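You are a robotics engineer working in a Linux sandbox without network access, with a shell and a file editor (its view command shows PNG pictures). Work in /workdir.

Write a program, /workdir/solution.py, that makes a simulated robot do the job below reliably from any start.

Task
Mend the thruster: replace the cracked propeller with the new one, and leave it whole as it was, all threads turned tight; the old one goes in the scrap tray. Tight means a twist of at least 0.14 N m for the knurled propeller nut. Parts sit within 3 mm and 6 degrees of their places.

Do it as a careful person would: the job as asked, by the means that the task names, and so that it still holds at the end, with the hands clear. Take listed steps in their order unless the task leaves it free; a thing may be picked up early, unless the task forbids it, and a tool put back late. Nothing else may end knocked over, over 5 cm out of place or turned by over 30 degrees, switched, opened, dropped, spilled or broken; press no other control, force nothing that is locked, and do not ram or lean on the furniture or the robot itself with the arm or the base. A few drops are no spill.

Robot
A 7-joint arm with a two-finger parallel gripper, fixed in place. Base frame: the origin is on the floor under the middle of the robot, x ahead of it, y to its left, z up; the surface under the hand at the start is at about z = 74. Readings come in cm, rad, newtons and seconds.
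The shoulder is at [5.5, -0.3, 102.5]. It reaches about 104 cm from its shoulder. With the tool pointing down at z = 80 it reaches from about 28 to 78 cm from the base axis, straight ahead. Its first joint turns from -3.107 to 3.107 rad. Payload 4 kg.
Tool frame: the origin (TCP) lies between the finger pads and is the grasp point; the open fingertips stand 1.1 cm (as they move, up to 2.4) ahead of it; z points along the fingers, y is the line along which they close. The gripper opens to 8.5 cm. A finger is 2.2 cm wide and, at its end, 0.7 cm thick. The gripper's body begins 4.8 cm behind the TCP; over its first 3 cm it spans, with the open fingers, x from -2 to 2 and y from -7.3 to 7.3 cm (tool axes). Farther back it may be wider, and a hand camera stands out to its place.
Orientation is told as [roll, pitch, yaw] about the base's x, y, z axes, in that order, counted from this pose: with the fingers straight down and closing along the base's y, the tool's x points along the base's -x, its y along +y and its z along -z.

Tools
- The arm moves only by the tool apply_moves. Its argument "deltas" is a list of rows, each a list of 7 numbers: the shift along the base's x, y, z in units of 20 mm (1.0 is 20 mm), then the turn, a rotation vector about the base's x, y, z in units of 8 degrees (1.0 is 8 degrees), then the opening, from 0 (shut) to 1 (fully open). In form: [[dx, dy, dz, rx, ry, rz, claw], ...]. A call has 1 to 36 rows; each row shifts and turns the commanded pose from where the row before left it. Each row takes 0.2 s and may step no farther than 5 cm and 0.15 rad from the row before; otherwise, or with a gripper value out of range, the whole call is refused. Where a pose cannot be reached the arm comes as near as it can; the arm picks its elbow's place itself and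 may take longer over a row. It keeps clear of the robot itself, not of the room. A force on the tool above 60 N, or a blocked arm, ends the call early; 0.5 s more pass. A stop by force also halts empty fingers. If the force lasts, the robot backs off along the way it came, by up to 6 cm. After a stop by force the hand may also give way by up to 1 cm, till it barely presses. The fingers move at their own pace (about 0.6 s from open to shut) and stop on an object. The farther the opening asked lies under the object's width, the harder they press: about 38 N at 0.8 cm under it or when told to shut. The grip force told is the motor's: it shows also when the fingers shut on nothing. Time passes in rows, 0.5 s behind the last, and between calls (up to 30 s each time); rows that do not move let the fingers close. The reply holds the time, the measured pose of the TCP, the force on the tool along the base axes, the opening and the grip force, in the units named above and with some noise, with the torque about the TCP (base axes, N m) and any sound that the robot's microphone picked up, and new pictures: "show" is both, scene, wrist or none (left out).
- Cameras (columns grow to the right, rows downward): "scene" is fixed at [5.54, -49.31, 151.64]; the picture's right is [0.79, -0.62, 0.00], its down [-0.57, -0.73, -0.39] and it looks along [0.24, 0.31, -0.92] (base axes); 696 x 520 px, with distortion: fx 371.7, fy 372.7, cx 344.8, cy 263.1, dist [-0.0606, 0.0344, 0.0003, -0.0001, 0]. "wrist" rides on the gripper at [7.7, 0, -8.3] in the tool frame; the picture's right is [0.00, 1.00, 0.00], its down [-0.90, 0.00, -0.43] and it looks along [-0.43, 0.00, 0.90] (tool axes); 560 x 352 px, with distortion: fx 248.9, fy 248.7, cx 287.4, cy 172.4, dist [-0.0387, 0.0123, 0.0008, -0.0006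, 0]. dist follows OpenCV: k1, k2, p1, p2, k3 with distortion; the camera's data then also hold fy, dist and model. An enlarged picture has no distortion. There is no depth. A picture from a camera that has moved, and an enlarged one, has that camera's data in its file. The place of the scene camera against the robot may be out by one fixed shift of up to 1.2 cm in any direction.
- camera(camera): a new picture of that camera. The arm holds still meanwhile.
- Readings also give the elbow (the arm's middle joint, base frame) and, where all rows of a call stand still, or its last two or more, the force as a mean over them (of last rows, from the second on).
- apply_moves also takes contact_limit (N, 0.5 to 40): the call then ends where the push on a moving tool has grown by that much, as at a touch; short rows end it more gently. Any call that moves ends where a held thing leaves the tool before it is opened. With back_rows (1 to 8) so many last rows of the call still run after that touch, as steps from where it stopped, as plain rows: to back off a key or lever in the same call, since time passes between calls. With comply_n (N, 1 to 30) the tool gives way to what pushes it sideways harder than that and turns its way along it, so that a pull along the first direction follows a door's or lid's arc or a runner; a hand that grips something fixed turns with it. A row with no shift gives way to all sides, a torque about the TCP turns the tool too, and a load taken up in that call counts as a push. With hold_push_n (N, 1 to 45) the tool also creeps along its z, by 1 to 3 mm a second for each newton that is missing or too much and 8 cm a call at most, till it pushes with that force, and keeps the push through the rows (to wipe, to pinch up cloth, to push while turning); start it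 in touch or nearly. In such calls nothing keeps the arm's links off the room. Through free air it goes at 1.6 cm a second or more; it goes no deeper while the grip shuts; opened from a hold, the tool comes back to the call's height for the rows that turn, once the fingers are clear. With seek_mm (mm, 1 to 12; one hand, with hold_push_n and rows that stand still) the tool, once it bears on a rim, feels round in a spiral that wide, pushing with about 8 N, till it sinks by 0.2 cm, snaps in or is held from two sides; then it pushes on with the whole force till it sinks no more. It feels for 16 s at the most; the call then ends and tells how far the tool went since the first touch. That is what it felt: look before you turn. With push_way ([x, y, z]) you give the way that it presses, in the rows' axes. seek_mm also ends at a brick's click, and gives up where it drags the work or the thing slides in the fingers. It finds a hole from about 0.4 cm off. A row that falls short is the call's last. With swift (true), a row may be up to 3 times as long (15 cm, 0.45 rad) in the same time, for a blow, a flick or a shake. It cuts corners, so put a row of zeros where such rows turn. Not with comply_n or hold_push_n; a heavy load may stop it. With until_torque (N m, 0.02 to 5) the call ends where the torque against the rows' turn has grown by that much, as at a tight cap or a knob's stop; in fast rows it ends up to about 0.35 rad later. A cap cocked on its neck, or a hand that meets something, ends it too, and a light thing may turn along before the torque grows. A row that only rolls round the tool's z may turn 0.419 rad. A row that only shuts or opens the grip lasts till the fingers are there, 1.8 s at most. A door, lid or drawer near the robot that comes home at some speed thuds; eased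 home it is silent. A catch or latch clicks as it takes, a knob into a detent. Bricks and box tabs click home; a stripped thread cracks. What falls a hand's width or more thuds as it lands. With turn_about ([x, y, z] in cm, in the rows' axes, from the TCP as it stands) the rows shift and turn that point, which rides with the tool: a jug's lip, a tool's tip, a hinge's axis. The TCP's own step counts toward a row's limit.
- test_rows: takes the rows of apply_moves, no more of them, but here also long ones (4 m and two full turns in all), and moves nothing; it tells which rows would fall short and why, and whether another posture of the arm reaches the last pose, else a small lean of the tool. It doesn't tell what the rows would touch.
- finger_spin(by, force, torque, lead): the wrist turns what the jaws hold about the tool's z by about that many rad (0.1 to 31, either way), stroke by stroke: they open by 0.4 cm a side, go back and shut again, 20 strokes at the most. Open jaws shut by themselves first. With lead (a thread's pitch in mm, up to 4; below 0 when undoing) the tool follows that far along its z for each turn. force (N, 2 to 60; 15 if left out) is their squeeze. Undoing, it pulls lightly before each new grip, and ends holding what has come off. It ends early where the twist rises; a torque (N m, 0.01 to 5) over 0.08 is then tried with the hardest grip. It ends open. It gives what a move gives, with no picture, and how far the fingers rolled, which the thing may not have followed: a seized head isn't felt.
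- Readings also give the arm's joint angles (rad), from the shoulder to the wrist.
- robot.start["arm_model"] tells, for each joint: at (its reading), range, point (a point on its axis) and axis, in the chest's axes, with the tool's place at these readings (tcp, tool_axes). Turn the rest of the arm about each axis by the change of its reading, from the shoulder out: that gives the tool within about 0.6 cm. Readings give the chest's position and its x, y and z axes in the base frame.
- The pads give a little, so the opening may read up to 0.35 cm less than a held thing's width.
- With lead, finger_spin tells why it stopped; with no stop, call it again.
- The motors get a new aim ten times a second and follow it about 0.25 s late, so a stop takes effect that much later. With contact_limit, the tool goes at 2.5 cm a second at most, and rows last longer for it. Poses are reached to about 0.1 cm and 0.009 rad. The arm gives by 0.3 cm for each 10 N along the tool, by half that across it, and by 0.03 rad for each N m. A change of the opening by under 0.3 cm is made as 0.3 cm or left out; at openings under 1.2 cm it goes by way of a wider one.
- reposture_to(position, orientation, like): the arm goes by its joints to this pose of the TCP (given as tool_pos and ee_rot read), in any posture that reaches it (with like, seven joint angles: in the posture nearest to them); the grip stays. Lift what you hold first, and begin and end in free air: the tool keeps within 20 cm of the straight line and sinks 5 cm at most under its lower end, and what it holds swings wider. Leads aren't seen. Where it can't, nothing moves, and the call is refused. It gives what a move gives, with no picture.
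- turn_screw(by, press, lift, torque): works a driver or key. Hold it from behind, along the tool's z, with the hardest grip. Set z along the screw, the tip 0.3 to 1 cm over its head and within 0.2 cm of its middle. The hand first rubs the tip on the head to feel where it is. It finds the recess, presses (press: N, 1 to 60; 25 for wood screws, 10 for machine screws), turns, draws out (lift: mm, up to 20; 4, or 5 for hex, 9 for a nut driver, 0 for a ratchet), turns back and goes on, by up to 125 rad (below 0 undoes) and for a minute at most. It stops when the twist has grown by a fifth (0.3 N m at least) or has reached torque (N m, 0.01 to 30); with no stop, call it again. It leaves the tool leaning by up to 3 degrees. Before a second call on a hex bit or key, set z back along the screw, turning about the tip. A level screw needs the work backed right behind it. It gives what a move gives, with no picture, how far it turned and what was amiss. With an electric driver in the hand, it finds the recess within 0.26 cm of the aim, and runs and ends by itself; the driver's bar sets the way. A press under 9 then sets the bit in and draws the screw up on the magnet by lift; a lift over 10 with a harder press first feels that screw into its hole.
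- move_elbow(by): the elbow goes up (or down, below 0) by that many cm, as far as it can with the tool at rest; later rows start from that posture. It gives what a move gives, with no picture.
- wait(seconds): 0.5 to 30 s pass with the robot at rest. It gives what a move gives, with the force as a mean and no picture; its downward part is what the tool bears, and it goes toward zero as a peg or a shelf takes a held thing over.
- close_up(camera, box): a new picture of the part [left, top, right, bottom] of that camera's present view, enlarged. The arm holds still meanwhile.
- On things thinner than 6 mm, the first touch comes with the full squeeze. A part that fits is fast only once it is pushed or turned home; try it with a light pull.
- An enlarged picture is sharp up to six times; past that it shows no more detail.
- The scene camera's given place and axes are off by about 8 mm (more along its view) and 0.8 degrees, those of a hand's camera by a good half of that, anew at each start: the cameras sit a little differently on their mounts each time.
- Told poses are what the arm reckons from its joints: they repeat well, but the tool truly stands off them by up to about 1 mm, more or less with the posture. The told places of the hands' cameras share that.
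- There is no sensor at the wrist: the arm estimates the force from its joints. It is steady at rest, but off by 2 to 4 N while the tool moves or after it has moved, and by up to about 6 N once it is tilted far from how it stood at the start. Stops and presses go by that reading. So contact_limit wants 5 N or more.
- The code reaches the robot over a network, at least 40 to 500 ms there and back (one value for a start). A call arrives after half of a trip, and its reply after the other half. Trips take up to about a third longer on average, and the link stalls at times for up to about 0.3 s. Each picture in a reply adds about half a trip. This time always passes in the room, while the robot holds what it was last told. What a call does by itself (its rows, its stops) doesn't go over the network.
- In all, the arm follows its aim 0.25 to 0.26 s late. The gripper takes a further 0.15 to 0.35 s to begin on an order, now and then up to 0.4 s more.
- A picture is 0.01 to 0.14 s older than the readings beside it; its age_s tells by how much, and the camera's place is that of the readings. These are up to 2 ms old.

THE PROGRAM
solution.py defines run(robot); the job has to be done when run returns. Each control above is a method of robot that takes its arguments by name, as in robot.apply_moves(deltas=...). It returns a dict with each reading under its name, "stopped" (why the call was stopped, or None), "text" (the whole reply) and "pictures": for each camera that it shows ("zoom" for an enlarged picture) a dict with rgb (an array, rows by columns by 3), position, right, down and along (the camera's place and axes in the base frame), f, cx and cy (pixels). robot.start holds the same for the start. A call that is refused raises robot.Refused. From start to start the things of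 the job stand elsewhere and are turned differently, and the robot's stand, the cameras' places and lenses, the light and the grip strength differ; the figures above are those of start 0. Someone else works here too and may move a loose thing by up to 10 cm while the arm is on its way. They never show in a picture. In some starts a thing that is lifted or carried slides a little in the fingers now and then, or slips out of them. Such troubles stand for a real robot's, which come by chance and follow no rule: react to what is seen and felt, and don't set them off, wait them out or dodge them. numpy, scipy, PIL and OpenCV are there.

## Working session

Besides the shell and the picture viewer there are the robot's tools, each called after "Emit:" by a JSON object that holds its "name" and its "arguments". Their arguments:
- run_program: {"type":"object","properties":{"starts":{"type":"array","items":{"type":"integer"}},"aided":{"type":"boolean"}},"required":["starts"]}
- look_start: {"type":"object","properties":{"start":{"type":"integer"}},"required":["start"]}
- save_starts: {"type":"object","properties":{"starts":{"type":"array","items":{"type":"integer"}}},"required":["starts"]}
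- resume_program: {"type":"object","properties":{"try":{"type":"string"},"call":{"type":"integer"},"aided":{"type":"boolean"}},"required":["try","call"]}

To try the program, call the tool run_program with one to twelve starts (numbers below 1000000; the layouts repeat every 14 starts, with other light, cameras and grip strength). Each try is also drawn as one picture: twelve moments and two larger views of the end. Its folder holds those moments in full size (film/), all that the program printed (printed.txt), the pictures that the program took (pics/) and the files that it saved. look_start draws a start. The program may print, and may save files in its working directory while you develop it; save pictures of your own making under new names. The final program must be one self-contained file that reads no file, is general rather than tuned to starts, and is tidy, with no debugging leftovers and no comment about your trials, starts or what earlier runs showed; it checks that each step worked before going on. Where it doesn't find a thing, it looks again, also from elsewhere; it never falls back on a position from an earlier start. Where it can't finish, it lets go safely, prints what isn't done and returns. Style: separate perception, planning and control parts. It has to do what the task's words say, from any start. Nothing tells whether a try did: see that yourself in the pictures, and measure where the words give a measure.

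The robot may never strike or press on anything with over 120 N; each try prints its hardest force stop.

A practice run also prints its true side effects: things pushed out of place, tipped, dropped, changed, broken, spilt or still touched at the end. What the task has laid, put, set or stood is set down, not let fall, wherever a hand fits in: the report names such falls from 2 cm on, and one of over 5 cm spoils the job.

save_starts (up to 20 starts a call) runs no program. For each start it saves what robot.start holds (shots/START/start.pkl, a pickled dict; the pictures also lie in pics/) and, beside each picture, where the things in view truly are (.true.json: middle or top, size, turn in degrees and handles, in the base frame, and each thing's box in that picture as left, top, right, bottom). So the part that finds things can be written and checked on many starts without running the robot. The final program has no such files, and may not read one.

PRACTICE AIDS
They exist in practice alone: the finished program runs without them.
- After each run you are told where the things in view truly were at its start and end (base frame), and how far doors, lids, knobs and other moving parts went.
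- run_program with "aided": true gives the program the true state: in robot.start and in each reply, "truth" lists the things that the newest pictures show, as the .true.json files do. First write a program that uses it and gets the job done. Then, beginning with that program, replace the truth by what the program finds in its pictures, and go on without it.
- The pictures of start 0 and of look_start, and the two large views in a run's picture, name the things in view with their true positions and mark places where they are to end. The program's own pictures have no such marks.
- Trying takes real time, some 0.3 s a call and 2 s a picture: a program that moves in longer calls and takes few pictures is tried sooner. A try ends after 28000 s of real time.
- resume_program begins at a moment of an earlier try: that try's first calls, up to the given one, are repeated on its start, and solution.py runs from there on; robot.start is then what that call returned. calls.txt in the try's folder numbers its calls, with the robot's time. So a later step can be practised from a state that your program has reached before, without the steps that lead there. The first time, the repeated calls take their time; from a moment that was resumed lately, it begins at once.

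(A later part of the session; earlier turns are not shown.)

```bash
cd /workdir && cat dev/build.sh && wc -l src/*.py && cat src/a_head.py src/b_perception.py
```

```text
#!/bin/bash
# build.sh [final]
cd /workdir
if [ "$1" = final ]; then cat src/*.py > solution.py; else cat src/*.py dev/spy.py $1 > solution.py; fi
python -m py_compile solution.py && wc -l solution.py
  133 src/a_head.py
  266 src/b_perception.py
  151 src/c_planning.py
  196 src/d_control.py
  490 src/e_job.py
 1236 total
"""Mends the thruster: swaps the cracked propeller for the new one.

The cone, the nut and the washer come off and are parked on the table, the
cracked propeller goes into the scrap tray, and the stack is built up again
round the new one.

Lengths are in cm, angles in rad and places in the robot's base frame; a
"height" is counted from the table. The hand's "heading" is the direction of
the tool's x axis, the side on which its camera sits.
"""
import itertools
from dataclasses import dataclass

import cv2
import numpy as np
from scipy.optimize import least_squares
from scipy.spatial import cKDTree
from scipy.spatial.transform import Rotation

# ---------------------------------------------------------------------------
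# The things of the job
# ---------------------------------------------------------------------------

UP = np.array([0.0, 0.0, 1.0])
CORNERS = np.array([[1, 1], [1, -1], [-1, -1], [-1, 1]])
COMPASS = np.array([[np.cos(a), np.sin(a)] for a in np.arange(48) * np.pi / 24])


@dataclass(frozen=True, eq=False)
class Thing:
    """A thing as seen from above; `radius` and `seat` are for parts on the shaft."""
    name: str
    colour: str
    height: float
    outline: np.ndarray
    radius: float = 0.0     # of the round body that the fingers hold
    seat: float = 0.0       # height of its underside when it is fitted

    @property
    def has_blades(self):
        return self.outline is BLADES

    @property
    def opening(self):
        """How wide the fingers open to pass round it."""
        return 2 * self.radius + 1.0


HALF_BLADE = np.array([[0.0, 0.9], [1.0, 0.62], [2.0, 0.85], [3.0, 1.08], [4.2, 1.18],
                       [6.0, 1.08], [7.0, 0.9], [8.0, 0.55], [8.95, 0.05]])
BLADES = np.vstack([HALF_BLADE, HALF_BLADE[::-1] * [1, -1],
                    -HALF_BLADE, HALF_BLADE[::-1] * [-1, 1]])

PLATE = Thing("base plate", "green", 1.05, CORNERS * [6.4, 4.9])
TRAY = Thing("scrap tray", "red", 2.4, CORNERS * [10.5, 3.75])
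CONE = Thing("spinner cone", "yellow", 2.75, COMPASS * 1.0, 1.0, 10.3)
NUT = Thing("propeller nut", "metal", 1.3, COMPASS * 1.4, 1.4, 8.9)
WASHER = Thing("washer", "blue", 0.8, COMPASS * 1.1, 1.1, 8.1)
OLD_PROPELLER = Thing("cracked propeller", "black", 1.1, BLADES, 0.9, 7.0)
NEW_PROPELLER = Thing("new propeller", "orange", 1.1, BLADES, 0.9, 7.0)

TABLE_ROUGHLY = 74.0
TRAY_FLOOR = 0.4
SHAFT_TOP = 11.2
BORE = 0.33                 # radius of the hole in the nut, the washer and the hubs
THREAD_PITCH = 0.1
THREAD_LENGTH = 0.62
SCREWS = CORNERS * [5.6, 4.1]
SCREW_RADIUS = 0.29
CONE_PROFILE = [(0.0, 0.99), (1.2, 0.995), (1.5, 0.935), (1.8, 0.855), (2.05, 0.725),
                (2.3, 0.58), (2.5, 0.415), (2.65, 0.25), (2.775, 0.0)]
CONE_SKIN = np.vstack([np.c_[COMPASS * r, np.full(len(COMPASS), h)] for h, r in CONE_PROFILE])

FINGERTIPS = 2.42           # ahead of the TCP, with the fingers nearly shut
HOLD = FINGERTIPS + 0.15    # from the TCP to the underside of a held part
FINGER_WIDTH = 2.2
FINGER_THICKNESS = 0.72
FULL_OPENING = 8.5


def unit(angle):
    return np.array([np.cos(angle), np.sin(angle)])


def wrap(angle, period=2 * np.pi):
    return (angle + period / 2) % period - period / 2


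def turned(points, angle):
    """Points of the plane turned about the origin."""
    return np.asarray(points) @ np.array([unit(angle), unit(angle + np.pi / 2)])


def at(xy, z):
    """Points of the plane lifted to the level z."""
    xy = np.asarray(xy, float)
    return np.concatenate([xy, np.full(xy.shape[:-1] + (1,), z)], axis=-1)


def distance(a, b):
    return float(np.linalg.norm(np.subtract(a, b)))


@dataclass
class Place:
    """Where a thing is, and how well the picture agrees with that."""
    xy: np.ndarray
    angle: float = 0.0
    score: float = 0.0

    def world(self, points):
        return self.xy + turned(points, self.angle)

    def local(self, points):
        return turned(points - self.xy, -self.angle)

    def covers(self, thing, xy, margin=0.0):
        """Whether xy lies over the rectangular thing that stands here."""
        return bool(np.all(np.abs(self.local(xy)) < thing.outline.max(0) + margin))


@dataclass
class Region:
    """A disc of the table to search, less what lies on the wrong side of a line."""
    middle: np.ndarray
    radius: float
    fence: Place = None     # a point of that line and the direction beyond it

    def holds(self, points):
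        inside = np.linalg.norm(points - self.middle, axis=-1) <= self.radius
        return inside if self.fence is None else inside & (self.fence.local(points)[..., 0] < 0)


# ---------------------------------------------------------------------------
# Perception
# ---------------------------------------------------------------------------

# Ranges of hue (degrees), saturation and brightness; the bare table has brightness 1.
COLOURS = {
    "yellow": ((35, 68), (0.5, 1), (0.25, 9)),
    "orange": ((10, 34), (0.35, 1), (0.25, 9)),
    "red": ((-25, 10), (0.5, 1), (0.15, 9)),
    "blue": ((200, 250), (0.3, 1), (0.08, 9)),
    "green": ((115, 200), (0.07, 1), (0.06, 0.8)),
    "black": ((-60, 300), (0, 0.55), (0, 0.45)),
    "metal": ((-60, 300), (0, 0.3), (0.3, 9)),
    "table": ((-60, 300), (0, 0.2), (0.5, 1.5)),
}


def table_white(picture):
    """The colour in which a camera shows the grey table, taken from the plain, pale areas."""
    rgb = cv2.blur(picture["rgb"].astype(np.float32), (5, 5))
    high, low = rgb.max(2), rgb.min(2)
    roughness = cv2.morphologyEx(high, cv2.MORPH_GRADIENT, np.ones((9, 9))) / (high + 1)
    pale = (high > 70) & (high - low < 0.27 * high)
    if not pale.any():
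        return np.full(3, 160, np.float32)
    return np.median(rgb[pale & (roughness <= np.median(roughness[pale]))], axis=0)


class View:
    """A white-balanced picture with its camera model."""

    def __init__(self, picture, white=None, mount=np.zeros(6)):
        self.white = table_white(picture) if white is None else white
        self.rgb = cv2.GaussianBlur(picture["rgb"].astype(np.float32), (0, 0), 0.7) / self.white
        self.hsv = cv2.cvtColor(self.rgb, cv2.COLOR_RGB2HSV)
        self.told_origin = np.array(picture["position"], float)
        self.told_axes = np.array([picture["right"], picture["down"], picture["along"]], float)
        self.focal = np.array([picture["f"], picture.get("fy", picture["f"])])
        self.middle = np.array([picture["cx"], picture["cy"]]) - 0.5
        self.lens = picture.get("dist", np.zeros(5))
        self.remount(mount)

    def remount(self, mount):
        """Corrects the told pose by a shift and a turn in the camera's own axes."""
        self.origin = self.told_origin + mount[:3] @ self.told_axes
        self.axes = Rotation.from_rotvec(mount[3:6]).as_matrix() @ self.told_axes
        return self

    def project(self, points):
        seen = (points - self.origin) @ self.axes.T
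        x, y = np.moveaxis(seen[..., :2] / np.maximum(seen[..., 2:], 1e-3), -1, 0).clip(-3, 3)
        k1, k2, p1, p2, _ = self.lens
        r2 = x * x + y * y
        swell = 1 + k1 * r2 + k2 * r2 * r2
        bent = [x * swell + 2 * p1 * x * y + p2 * (r2 + 2 * x * x),
                y * swell + 2 * p2 * x * y + p1 * (r2 + 2 * y * y)]
        return np.stack(bent, axis=-1) * self.focal + self.middle

    def mask(self, colour):
        (h0, h1), (s0, s1), (v0, v1) = COLOURS[colour]
        hue, saturation, value = np.moveaxis(self.hsv, -1, 0)
        hue = (hue + 60) % 360 - 60
        return ((hue >= h0) & (hue <= h1) & (saturation >= s0) & (saturation <= s1 + 1e-3)
                & (value >= v0) & (value <= v1)).astype(np.float32)

    def sample(self, image, points):
        pixels = self.project(points).astype(np.float32)
        return cv2.remap(image, pixels[..., 0], pixels[..., 1], cv2.INTER_LINEAR)


def grid(half, scale):
    """Offsets of a square raster with `scale` cells to the cm, centred on its middle cell."""
    cells = int(np.ceil(half * scale))
    steps = np.arange(-cells, cells + 1) / scale
    return np.stack(np.meshgrid(steps, steps), axis=-1)


def correlate(image, kernel):
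    return cv2.filter2D(image.astype(np.float32), -1, kernel.astype(np.float32),
                        borderType=cv2.BORDER_CONSTANT)


def peak(scores, points, region):
    """The best score inside the region, and the middle of its hilltop."""
    scores = np.where(region.holds(points), scores, -9)
    best = np.unravel_index(scores.argmax(), scores.shape)
    weights = np.maximum(scores - scores[best] + 0.04, 0)
    weights *= np.linalg.norm(points - points[best], axis=-1) < 0.6
    return (points * weights[..., None]).sum((0, 1)) / weights.sum(), float(scores[best])


def outline_kernels(outline, scale):
    """Averaging kernels for the inside of an outline and for a band round it."""
    cells = len(grid(np.linalg.norm(outline, axis=1).max() + 1, scale))
    inside = np.zeros((cells, cells), np.uint8)
    cv2.fillPoly(inside, [np.round((outline * scale + cells // 2) * 16).astype(np.int32)], 1, shift=4)
    width = 2 * round(0.7 * scale) + 1
    band = cv2.dilate(inside, cv2.getStructuringElement(cv2.MORPH_ELLIPSE, (width, width))) - inside
    return inside / inside.sum(), band / band.sum()


def find_outline(view, thing, region, z):
    """Best fit of the thing's coloured outline at the level z: first roughly, then finely."""
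    own = view.mask(thing.colour)
    evidence = own - 0.5 * view.mask("table") * (1 - own)
    size = np.linalg.norm(thing.outline, axis=1).max() + 1
    best = Place(region.middle)
    for scale, turns in ((3, np.arange(0, np.pi, 0.08)), (10, np.arange(-0.09, 0.1, 0.01))):
        points = region.middle + grid(region.radius + size, scale)
        own_map, evidence_map = (view.sample(image, at(points, z)) for image in (own, evidence))
        fits = []
        for angle in [0.0] if thing is CONE else best.angle + turns:
            inside, band = outline_kernels(turned(thing.outline, angle), scale)
            scores = correlate(evidence_map, inside) - correlate(own_map, band)
            xy, score = peak(scores, points, region)
            fits.append(Place(xy, angle, score))
        best = max(fits, key=lambda fit: fit.score)
        region = Region(best.xy, 1.0)
    return best


def circle_scores(plan, radii, scale):
    """For each radius a map of how clearly a circular edge runs round each cell (up to 1)."""
    levels = np.log(cv2.GaussianBlur(plan, (0, 0), scale / 40) + 0.08)
    slopes = cv2.Sobel(levels, -1, 1, 0) + 1j * cv2.Sobel(levels, -1, 0, 1)
    energy = (np.abs(slopes) ** 2).sum(2)
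    edges = (slopes ** 2).sum(2) / (energy + 4 * np.median(energy[plan.sum(2) > 0]) + 1e-4)
    maps = []
    for radius in radii:
        offsets = grid(radius + 0.3, scale)
        spokes = offsets[..., 0] + 1j * offsets[..., 1]
        ring = np.exp(-0.5 * ((np.abs(spokes) - radius) / max(0.7 / scale, 0.025)) ** 2)
        kernel = ring * np.exp(2j * np.angle(spokes)) / ring.sum()
        maps.append(correlate(edges.real, kernel.real) + correlate(edges.imag, kernel.imag))
    return maps


def find_ring(view, part, region, z):
    """Best fit of a part's round top face with its hole, at the level z."""
    scale = 40 if region.radius < 2 else 12
    points = region.middle + grid(region.radius + part.radius + 0.3, scale)
    plan = view.sample(view.rgb, at(points, z))
    if not plan.any():
        return Place(region.middle)
    hole, rim = np.maximum(circle_scores(plan, (BORE, part.radius), scale), 0)
    radii = np.linalg.norm(grid(part.radius, scale), axis=-1)
    face = (radii > BORE + 0.1) & (radii < part.radius - 0.1)
    coloured = correlate(view.sample(view.mask(part.colour), at(points, z)), face / face.sum())
    xy, score = peak(np.sqrt(hole * rim) * np.minimum(2 * coloured, 1), points, region)
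    return Place(xy, 0.0, score)


def find_screws(view, stand, z):
    """The plate's bright screw heads in the picture, as {corner: pixel}."""
    found = {}
    for corner, near in enumerate(stand.world(SCREWS)):
        points = near + grid(1.5, 30)
        plan = view.sample(view.rgb, at(points, z))
        if not plan.any(2).all():
            continue
        xy, score = peak(circle_scores(plan, [SCREW_RADIUS], 30)[0], points, Region(near, 0.9))
        radii = np.linalg.norm(points - xy, axis=-1)
        head, around = plan[radii < 0.2].mean(), plan[(radii > 0.45) & (radii < 0.6)].mean()
        if score > 0.5 and head > 1.4 * around:
            found[corner] = view.project(at(xy, z))
    return found


def extents(pixels):
    """How far a set of pixels reaches in each direction of the compass."""
    return (pixels @ COMPASS.T).max(0)


def cone_extents(view, foot):
    """The extents of the yellow patch where a cone standing on `foot` would show, or None."""
    expected = np.zeros(view.rgb.shape[:2], np.uint8)
    cv2.fillConvexPoly(expected, cv2.convexHull(view.project(CONE_SKIN + foot).astype(np.int32)), 1)
    patches = cv2.connectedComponents(view.mask("yellow").astype(np.uint8))[1]
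    shares = np.bincount(patches[expected > 0], minlength=2)[1:]
    pixels = np.argwhere(patches == 1 + shares.argmax())[:, ::-1]
    if shares.max() == 0 or len(pixels) < 0.4 * expected.sum():
        return None
    return extents(pixels) + 0.3


def find_cone(view, near, z):
    """Fit of an upright cone with its foot at the level z to a close-up."""
    seen = cone_extents(view, at(near, z))
    if seen is None:
        return Place(near)
    pixel = distance(view.origin, at(near, z)) / view.focal[0]

    def misfit(xy):
        return (extents(view.project(CONE_SKIN + at(xy, z))) - seen) * pixel

    xy = least_squares(misfit, near).x
    fit = least_squares(misfit, xy, loss="cauchy", f_scale=0.02)
    return Place(fit.x, 0.0, float(np.mean(np.abs(fit.fun) < 0.06)))


def find_closely(view, part, near, z):
    """Exact place of a part with its underside at the level z, in a close-up."""
    if part is CONE:
        return find_cone(view, near, z)
    return find_ring(view, part, Region(near, 1.0), z + part.height)


def find_widely(view, thing, region, z):
    """Rough place of a thing with its underside at the level z, in a whole picture."""
    if thing in (NUT, WASHER):
        return find_ring(view, thing, region, z + thing.height)
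    return find_outline(view, thing, region, z + thing.height * (0.5 if thing.radius else 1.0))


def find_stands(view, region, table):
    """Places where a yellow patch of the cone's size shows above a green plate, best first."""
    points = region.middle + grid(region.radius, 4)
    yellow = view.sample(view.mask("yellow"), at(points, table + CONE.seat + 1.1)) > 0.5
    count, patches = cv2.connectedComponents((yellow & region.holds(points)).astype(np.uint8))
    stands = []
    for cone in (points[patches == label] for label in range(1, count)):
        if 1.5 < len(cone) / 16 < 14:
            plate = find_widely(view, PLATE, Region(cone.mean(0), 1.0), table)
            stands.append(Place(cone.mean(0), plate.angle, plate.score))
    return sorted((stand for stand in stands if stand.score > 0.1), key=lambda stand: -stand.score)


def calibrate(overviews, close_ups, stand, table):
    """Fits the wrist camera's true mounting and the stand's place to views from several sides.

    The cone's outline comes first; it tells where to look for the plate's screws.
    Returns the mounting and the stand, or None where the views do not agree.
    """
    screw_z, cone_z = table + PLATE.height + 0.04, table + CONE.seat
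    cones = [(view, cone_extents(view, at(stand.xy, cone_z))) for view in close_ups]
    cones = [(view, seen) for view, seen in cones if seen is not None]
    screws = []

    def misfit(x):
        heads = at(Place(x[6:8], x[8]).world(SCREWS), screw_z)
        skin = CONE_SKIN + at(x[6:8], cone_z)
        return np.concatenate(
            [x[:3] / 0.5, x[3:6] / 0.008, [(x[8] - stand.angle) / 0.1]]
            + [(extents(view.remount(x).project(skin)) - seen) / 2.5 for view, seen in cones]
            + [(view.remount(x).project(heads[corner]) - pixel) / 0.25
               for view, corner, pixel in screws])

    x = least_squares(misfit, np.r_[np.zeros(6), stand.xy, stand.angle], loss="soft_l1").x
    screws += [(view, *screw) for view in overviews
               for screw in find_screws(view.remount(x), Place(x[6:8], x[8]), screw_z).items()]
    fit = least_squares(misfit, least_squares(misfit, x, loss="soft_l1").x, loss="cauchy")
    if len(cones) < 4 or len(screws) < 6 or np.median(np.abs(fit.fun)) > 1.0:
        return None
    return fit.x[:6], Place(fit.x[6:8], fit.x[8], float(np.median(np.abs(fit.fun))))


def free_space(view, near, table, half, scale=4):
    """A raster of table points, and how far each is from anything but plain table."""
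    level = np.log(cv2.GaussianBlur(view.hsv[..., 2], (0, 0), 1.0) + 0.05)
    plain = cv2.morphologyEx(level, cv2.MORPH_GRADIENT, np.ones((3, 3))) < 0.13
    points = near + grid(half, scale)
    bare = view.sample(view.mask("table") * plain, at(points, table)) > 0.5
    bare = cv2.morphologyEx(bare.astype(np.uint8), cv2.MORPH_CLOSE, np.ones((2, 2)))
    return points, cv2.distanceTransform(np.pad(bare, 1), cv2.DIST_L2, 5)[1:-1, 1:-1] / scale
```

```bash
cd /workdir && cat src/c_planning.py src/d_control.py
```

```text
# ---------------------------------------------------------------------------
# Planning
# ---------------------------------------------------------------------------

CRUISE = 17.0               # TCP height at which hand and load pass over the whole thruster
LOOKOUT = 31.0              # TCP height at which the hand passes over the instruction boards
BOARD_BEHIND = 13.0         # farther behind the shaft than this the boards may stand
IN_FRONT = 14.0             # this far in front of the shaft the table is open
LEAST_ROOM = 0.15           # between the hand and what it must not touch
MOST_ROLL = 2.95

# The stand as blocks round its shaft: half length, half width, height.
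STAND_BLOCKS = [(6.4, 4.9, 1.05), (6.0, 0.9, 3.4), (2.2, 2.2, 7.0), (0.4, 0.4, SHAFT_TOP)]


class Linkage:
    """What the arm can reach, from its model."""

    def __init__(self, start):
        model = start["arm_model"]
        joints = np.array(model["point"]) @ np.array(start["chest axes"]) + start["chest position"]
        self.shoulder = at(joints[0, :2], joints[1, 2])
        self.reach = distance(joints[1], joints[3]) + distance(joints[3], joints[5]) - 1.2
        self.hand = distance(model["tcp"], model["point"][5])

    def azimuth(self, point):
        return float(np.arctan2(point[1] - self.shoulder[1], point[0] - self.shoulder[0]))

    def roll(self, point, heading):
        """About the angle of the last joint for this heading; it cannot pass through pi."""
        return wrap(heading - self.azimuth(point))

    def lean(self, position):
        """The least outward lean of the tool that brings the position within reach."""
        leans = np.arange(0, 0.7, 0.005)
        outward = at(unit(self.azimuth(position)), 0)
        wrists = position + self.hand * (np.outer(np.cos(leans), UP) - np.outer(np.sin(leans), outward))
        excess = np.maximum(np.linalg.norm(wrists - self.shoulder, axis=1) - self.reach, 0)
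        return float(leans[excess.argmin()])

    def tool_axes(self, position, heading):
        """The tool's axes as columns: pointing down, with as little lean as reach allows."""
        upright = np.array([at(unit(heading), 0), at(unit(heading - np.pi / 2), 0), -UP]).T
        hinge = at(unit(self.azimuth(position) - np.pi / 2), 0)
        return Rotation.from_rotvec(hinge * self.lean(position)).as_matrix() @ upright

    def tcp_over(self, tips, heading, opening):
        """The TCP that puts the fingertips round this point and none of their corners lower."""
        axes = self.tool_axes(tips + FINGERTIPS * UP, heading)
        sag = np.abs(axes[2, :2]) @ [FINGER_WIDTH / 2, opening / 2 + FINGER_THICKNESS]
        return tips - FINGERTIPS * axes[:, 2] + sag * UP


def block_points(place, half_length, half_width, height):
    """The top of a block as points (x, y, height)."""
    along, across = (np.linspace(-half, half, int(half * 5) + 2) for half in (half_length, half_width))
    return at(place.world(np.stack(np.meshgrid(along, across), axis=-1).reshape(-1, 2)), height)


def loose_points(thing, place):
    """The top of a loose thing as points; of the tray, only its rim."""
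    points = block_points(place, *thing.outline.max(0), thing.height)
    if thing is TRAY:
        return points[(np.abs(place.local(points[:, :2])) > thing.outline.max(0) - 0.5).any(1)]
    return points


class Planner:
    """Chooses headings and places among the stand, what is fitted on it and the loose things."""

    def __init__(self, linkage, stand, fence, fitted, places):
        self.linkage, self.stand, self.fence = linkage, stand, fence
        blocks = STAND_BLOCKS + [(*part.outline.max(0), part.seat + part.height) for part in fitted]
        self.obstacles = np.vstack([block_points(stand, *block) for block in blocks]
                                   + [loose_points(*item) for item in places.items()])

    def room(self, hand, opening, tips):
        """Least gap between the obstacles and the hand, with its fingertips at the height `tips`."""
        half = opening / 2
        blocks = np.array([             # x from, x to, |y| from, |y| to, underside above the tips
            [-FINGER_WIDTH / 2, FINGER_WIDTH / 2, half, half + FINGER_THICKNESS, 0.0],
            [-0.8, 0.8, half, half + 1.35, 0.6],
            [-1.5, 1.5, half, half + 2.2, 2.9],
            [-2.0, 2.0, 0.0, half + 4.0, 4.5],
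            [-2.0, 2.0, 0.0, 7.3, 6.2],
            [-4.0, 4.0, 0.0, 7.3, 10.0],
            [2.0, 11.0, 0.0, 3.0, 7.5]])[:, :, None]
        x, y = hand.local(self.obstacles[:, :2]).T
        gaps = [blocks[:, 0] - x, x - blocks[:, 1], blocks[:, 2] - np.abs(y), np.abs(y) - blocks[:, 3],
                tips + blocks[:, 4] - self.obstacles[:, 2]]
        return float(np.max(gaps, axis=0).min())

    def hand(self, xy, opening, tips, blades=None):
        """The handiest heading at xy (along the blades, if given), with its room as the score."""
        usual = self.stand.angle
        headings = usual + np.arange(24) * np.pi / 12 if blades is None else (blades, blades + np.pi)
        lean, azimuth = self.linkage.lean(at(xy, TABLE_ROUGHLY + HOLD)), self.linkage.azimuth(xy)

        def cost(hand):
            camera_beyond = self.fence.local(hand.world([11.0, 0.0]))[0]
            return (30 * max(2 * LEAST_ROOM - hand.score, 0) + 0.3 * max(camera_beyond, 0)
                    + 0.2 * abs(wrap(hand.angle - usual)) + 20 * lean * abs(np.sin(hand.angle - azimuth))
                    + 50 * (abs(self.linkage.roll(xy, hand.angle)) > MOST_ROLL))

        return min((Place(xy, heading, self.room(Place(xy, heading), opening, tips))
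                    for heading in headings), key=cost)

    def grasp(self, part, place, height):
        """The hand's place for gripping a part that lies at this height."""
        return self.hand(place.xy, part.opening, height + HOLD - FINGERTIPS,
                         place.angle if part.has_blades else None)

    def slide(self, part, place, height):
        """Where to slide a part so that the fingers have room, without running it into anything."""
        tops = self.obstacles[:, 2]
        walls = cKDTree(self.obstacles[(tops > height + 0.1) & (tops < NEW_PROPELLER.seat + 0.1), :2])
        outline = place.world(part.outline)
        least_gap = min(walls.query(outline)[0].min(), 0.6) - 0.1
        open_table = self.stand.xy - IN_FRONT * unit(self.fence.angle)

        def cost(shift):
            gap = min(walls.query(outline + shift * share)[0].min() for share in np.linspace(0.1, 1, 10))
            room = self.grasp(part, Place(place.xy + shift, place.angle), height).score
            return (30 * max(least_gap - gap, 0) + 5 * max(1.0 - room, 0) + 0.3 * np.linalg.norm(shift)
                    + 0.1 * distance(place.xy + shift, open_table))

        return place.xy + min((length * way for length in (2.0, 4.0, 7.0) for way in COMPASS[::3]),
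                              key=cost)

    def free_spot(self, points, bare, half_length):
        """The spot nearest the stand with bare table round a thing that long, or None."""
        scale = 1 / distance(points[0, 0], points[0, 1])
        least = bare
        for along in np.linspace(-half_length, half_length, 5):
            shift = along * scale * unit(self.stand.angle)
            least = np.minimum(least, cv2.warpAffine(bare, np.c_[np.eye(2), -shift], bare.shape[::-1]))
        in_front = self.fence.local(points)[..., 0] < -BOARD_BEHIND
        for margin in (3.5, 2.5):
            spots = points[(least > margin) & in_front]
            for xy in spots[np.argsort(np.linalg.norm(spots - self.stand.xy, axis=1))][::9]:
                if self.room(Place(xy, self.stand.angle), 5.0, 0.0) > 1.5:
                    return xy
        return None


def search_offsets(rings):
    """The middle, then points on rings round it: (radius, count) each."""
    return [np.zeros(2)] + [radius * unit(2 * np.pi * step / count)
                            for radius, count in rings for step in range(count)]


# ---------------------------------------------------------------------------
# Control
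# ---------------------------------------------------------------------------

HOME_AXES = np.diag([-1.0, 1.0, -1.0])
STILL = (np.zeros(3), np.zeros(3))


class Unfinished(Exception):
    """A step cannot be done."""


class Setback(Exception):
    """A step went wrong in a way that looking and trying again may mend."""


class Dropped(Setback):
    """The held part has left the fingers."""


class Missed(Setback):
    """The fingers did not get hold of a part."""


class Lost(Setback):
    """A thing is nowhere to be seen."""


class Arm:
    """Moves the tool to absolute poses, keeping track of what the motors were told."""

    def __init__(self, robot):
        self.robot = robot
        self.reading = robot.start
        self.linkage = Linkage(robot.start)
        self.opening = FULL_OPENING
        self.load = None            # the part that is gripped
        self.sounds = []
        self.aim, self.aim_axes = self.position, self.axes

    @property
    def position(self):
        return np.array(self.reading["tool_pos"], float)

    @property
    def axes(self):
        return Rotation.from_euler("xyz", self.reading["ee_rot"]).as_matrix() @ HOME_AXES

    @property
    def heading(self):
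        return float(np.arctan2(self.aim_axes[1, 0], self.aim_axes[0, 0]))

    def send(self, rows, **options):
        """Runs rows of (shift, turn); returns whether they ran to their end."""
        deltas = [[*map(float, shift / 2), *map(float, np.degrees(turn) / 8),
                   self.opening / FULL_OPENING] for shift, turn in rows]
        self.reading = self.robot.apply_moves(deltas=deltas, **options)
        self.sounds += [line for line in self.reading["text"].splitlines() if line.startswith("heard")]
        return not self.reading["stopped"] and "out of reach" not in self.reading["text"]

    def path_to(self, goal, heading):
        """The straight way to a pose, as a function of the share gone, and its whole turn."""
        start, start_axes, linkage = self.aim, self.aim_axes, self.linkage
        last_joint = self.reading["joint angles"][-1]
        roll = last_joint + wrap(linkage.roll(start, self.heading) - last_joint)
        twist = 0.0 if heading is None else (
            linkage.roll(goal, heading) - roll + wrap(linkage.azimuth(goal) - linkage.azimuth(start)))
        goal_axes = linkage.tool_axes(goal, self.heading if heading is None else heading)

        def twisted(share):
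            return start_axes @ Rotation.from_rotvec(-UP * twist * share).as_matrix()

        tilt = Rotation.from_matrix(goal_axes @ twisted(1).T).as_rotvec()

        def pose(share):
            return (start + (goal - start) * share,
                    Rotation.from_rotvec(tilt * share).as_matrix() @ twisted(share))

        return pose, abs(twist) + np.linalg.norm(tilt)

    def move(self, goal, heading=None, step=2.5, limit=None):
        """Goes straight to a pose; with a force limit, returns whether it touched something."""
        start, goal = self.aim, np.array(goal, float)
        pose, turn = self.path_to(goal, heading)
        count = int(max(distance(goal, start) / step, turn / 0.13)) + 1
        poses = [pose(share) for share in np.linspace(0, 1, count + 1)]
        rows = [(there - here, Rotation.from_matrix(new @ old.T).as_rotvec())
                for (here, old), (there, new) in zip(poses, poses[1:])]
        options = {"contact_limit": limit} if limit else {}
        if all(self.send(rows[first:first + 36], **options) for first in range(0, count, 36)):
            self.aim, self.aim_axes = poses[-1]
            self.check_load()
            return False
        if limit and "force" in (self.reading["stopped"] or ""):
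            way = goal - start
            self.aim, self.aim_axes = pose(np.clip((self.position - start) @ way / (way @ way), 0, 1))
            self.check_load()
            return True
        self.aim, self.aim_axes = self.position, self.axes
        self.pause()
        self.check_load()
        raise Setback("the arm was stopped on its way")

    def move_z(self, z, step=2.5, limit=None):
        return self.move(at(self.aim[:2], z), step=step, limit=limit)

    def pause(self):
        self.send([STILL] * 2)

    def settle(self, goal, heading=None):
        """Arrives at a pose from straight above, and again while it is missed sideways."""
        for _ in range(3):
            self.move(goal + 0.6 * UP, heading)
            self.move(goal, step=0.2)
            error = at((self.position - goal)[:2], 0)
            if np.linalg.norm(error) < 0.05:
                break
            self.aim = self.aim + 0.7 * error

    def seek_hole(self):
        """With the load bearing on the shaft's tip, feels round until it sinks and bears again."""
        self.send([STILL] * 2, hold_push_n=12, seek_mm=4)
        self.aim = self.position
        self.check_load()

    def set_opening(self, width):
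        self.load = None
        self.opening = float(np.clip(width, 0, FULL_OPENING))
        self.send([STILL])

    def grip(self, part):
        """Shuts the fingers on a part, and opens them again if they hold nothing of its width."""
        self.set_opening(0)
        if not -0.5 < self.reading["width"] - 2 * part.radius < 0.3:
            self.set_opening(part.opening)
            raise Missed("the fingers did not close on it")
        self.load = part

    def check_load(self):
        if self.load is not None and self.reading["width"] < 0.8 * self.load.radius:
            self.load = None
            raise Dropped("it left the fingers")

    def spin(self, **options):
        """Turns what is between the fingers; returns why that stopped, or an empty text."""
        self.load = None
        self.reading = self.robot.finger_spin(**options)
        self.aim, self.aim_axes = self.position, self.axes
        self.opening = self.reading["width"]
        return self.reading["stopped"] or ""

    def take_plain_posture(self, roll):
        """Brings the elbow up and the wrist to this roll, with the tool staying in place."""
        position = self.position
        azimuth = self.linkage.azimuth(position)
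        axes = self.linkage.tool_axes(position, azimuth + roll)
        try:
            self.reading = self.robot.reposture_to(
                position=position.tolist(),
                orientation=Rotation.from_matrix(axes @ HOME_AXES).as_euler("xyz").tolist(),
                like=[azimuth, 0.2, 0.0, 1.4, 0.0, 1.5, roll])
        except self.robot.Refused:
            return
        self.aim, self.aim_axes = self.position, self.axes


class Eye:
    """Takes pictures with the wrist camera."""

    def __init__(self, robot, arm):
        self.robot, self.arm = robot, arm
        self.mount = np.zeros(6)
        picture = robot.start["pictures"]["wrist"]
        self.white = table_white(picture)
        self.lens = dict(picture)
        self.seat = (picture["position"] - arm.position) @ arm.axes
        self.sight = np.array([picture[axis] for axis in ("right", "down", "along")]) @ arm.axes

    def look(self):
        view = View(self.robot.camera(camera="wrist")["pictures"]["wrist"], None, self.mount)
        self.white = view.white
        return view

    def close_up(self, point, half):
        """An enlarged picture that reaches at least `half` cm round a point."""
        right, down, along = self.sight @ self.arm.axes.T
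        origin = self.arm.position + self.arm.axes @ self.seat
        self.lens.update(position=origin, right=right, down=down, along=along)
        whole = View(self.lens, self.white, self.mount)
        size = np.array(whole.rgb.shape[1::-1])
        box = size * np.clip(2 * half * whole.focal[1] / distance(origin, point) / size[1], 1 / 6, 1)
        corner = np.clip(whole.project(point) - box / 2, 0, size - box)
        reply = self.robot.close_up(camera="wrist", box=[int(v) for v in (*corner, *(corner + box))])
        return View(reply["pictures"]["zoom"], self.white, self.mount)
```

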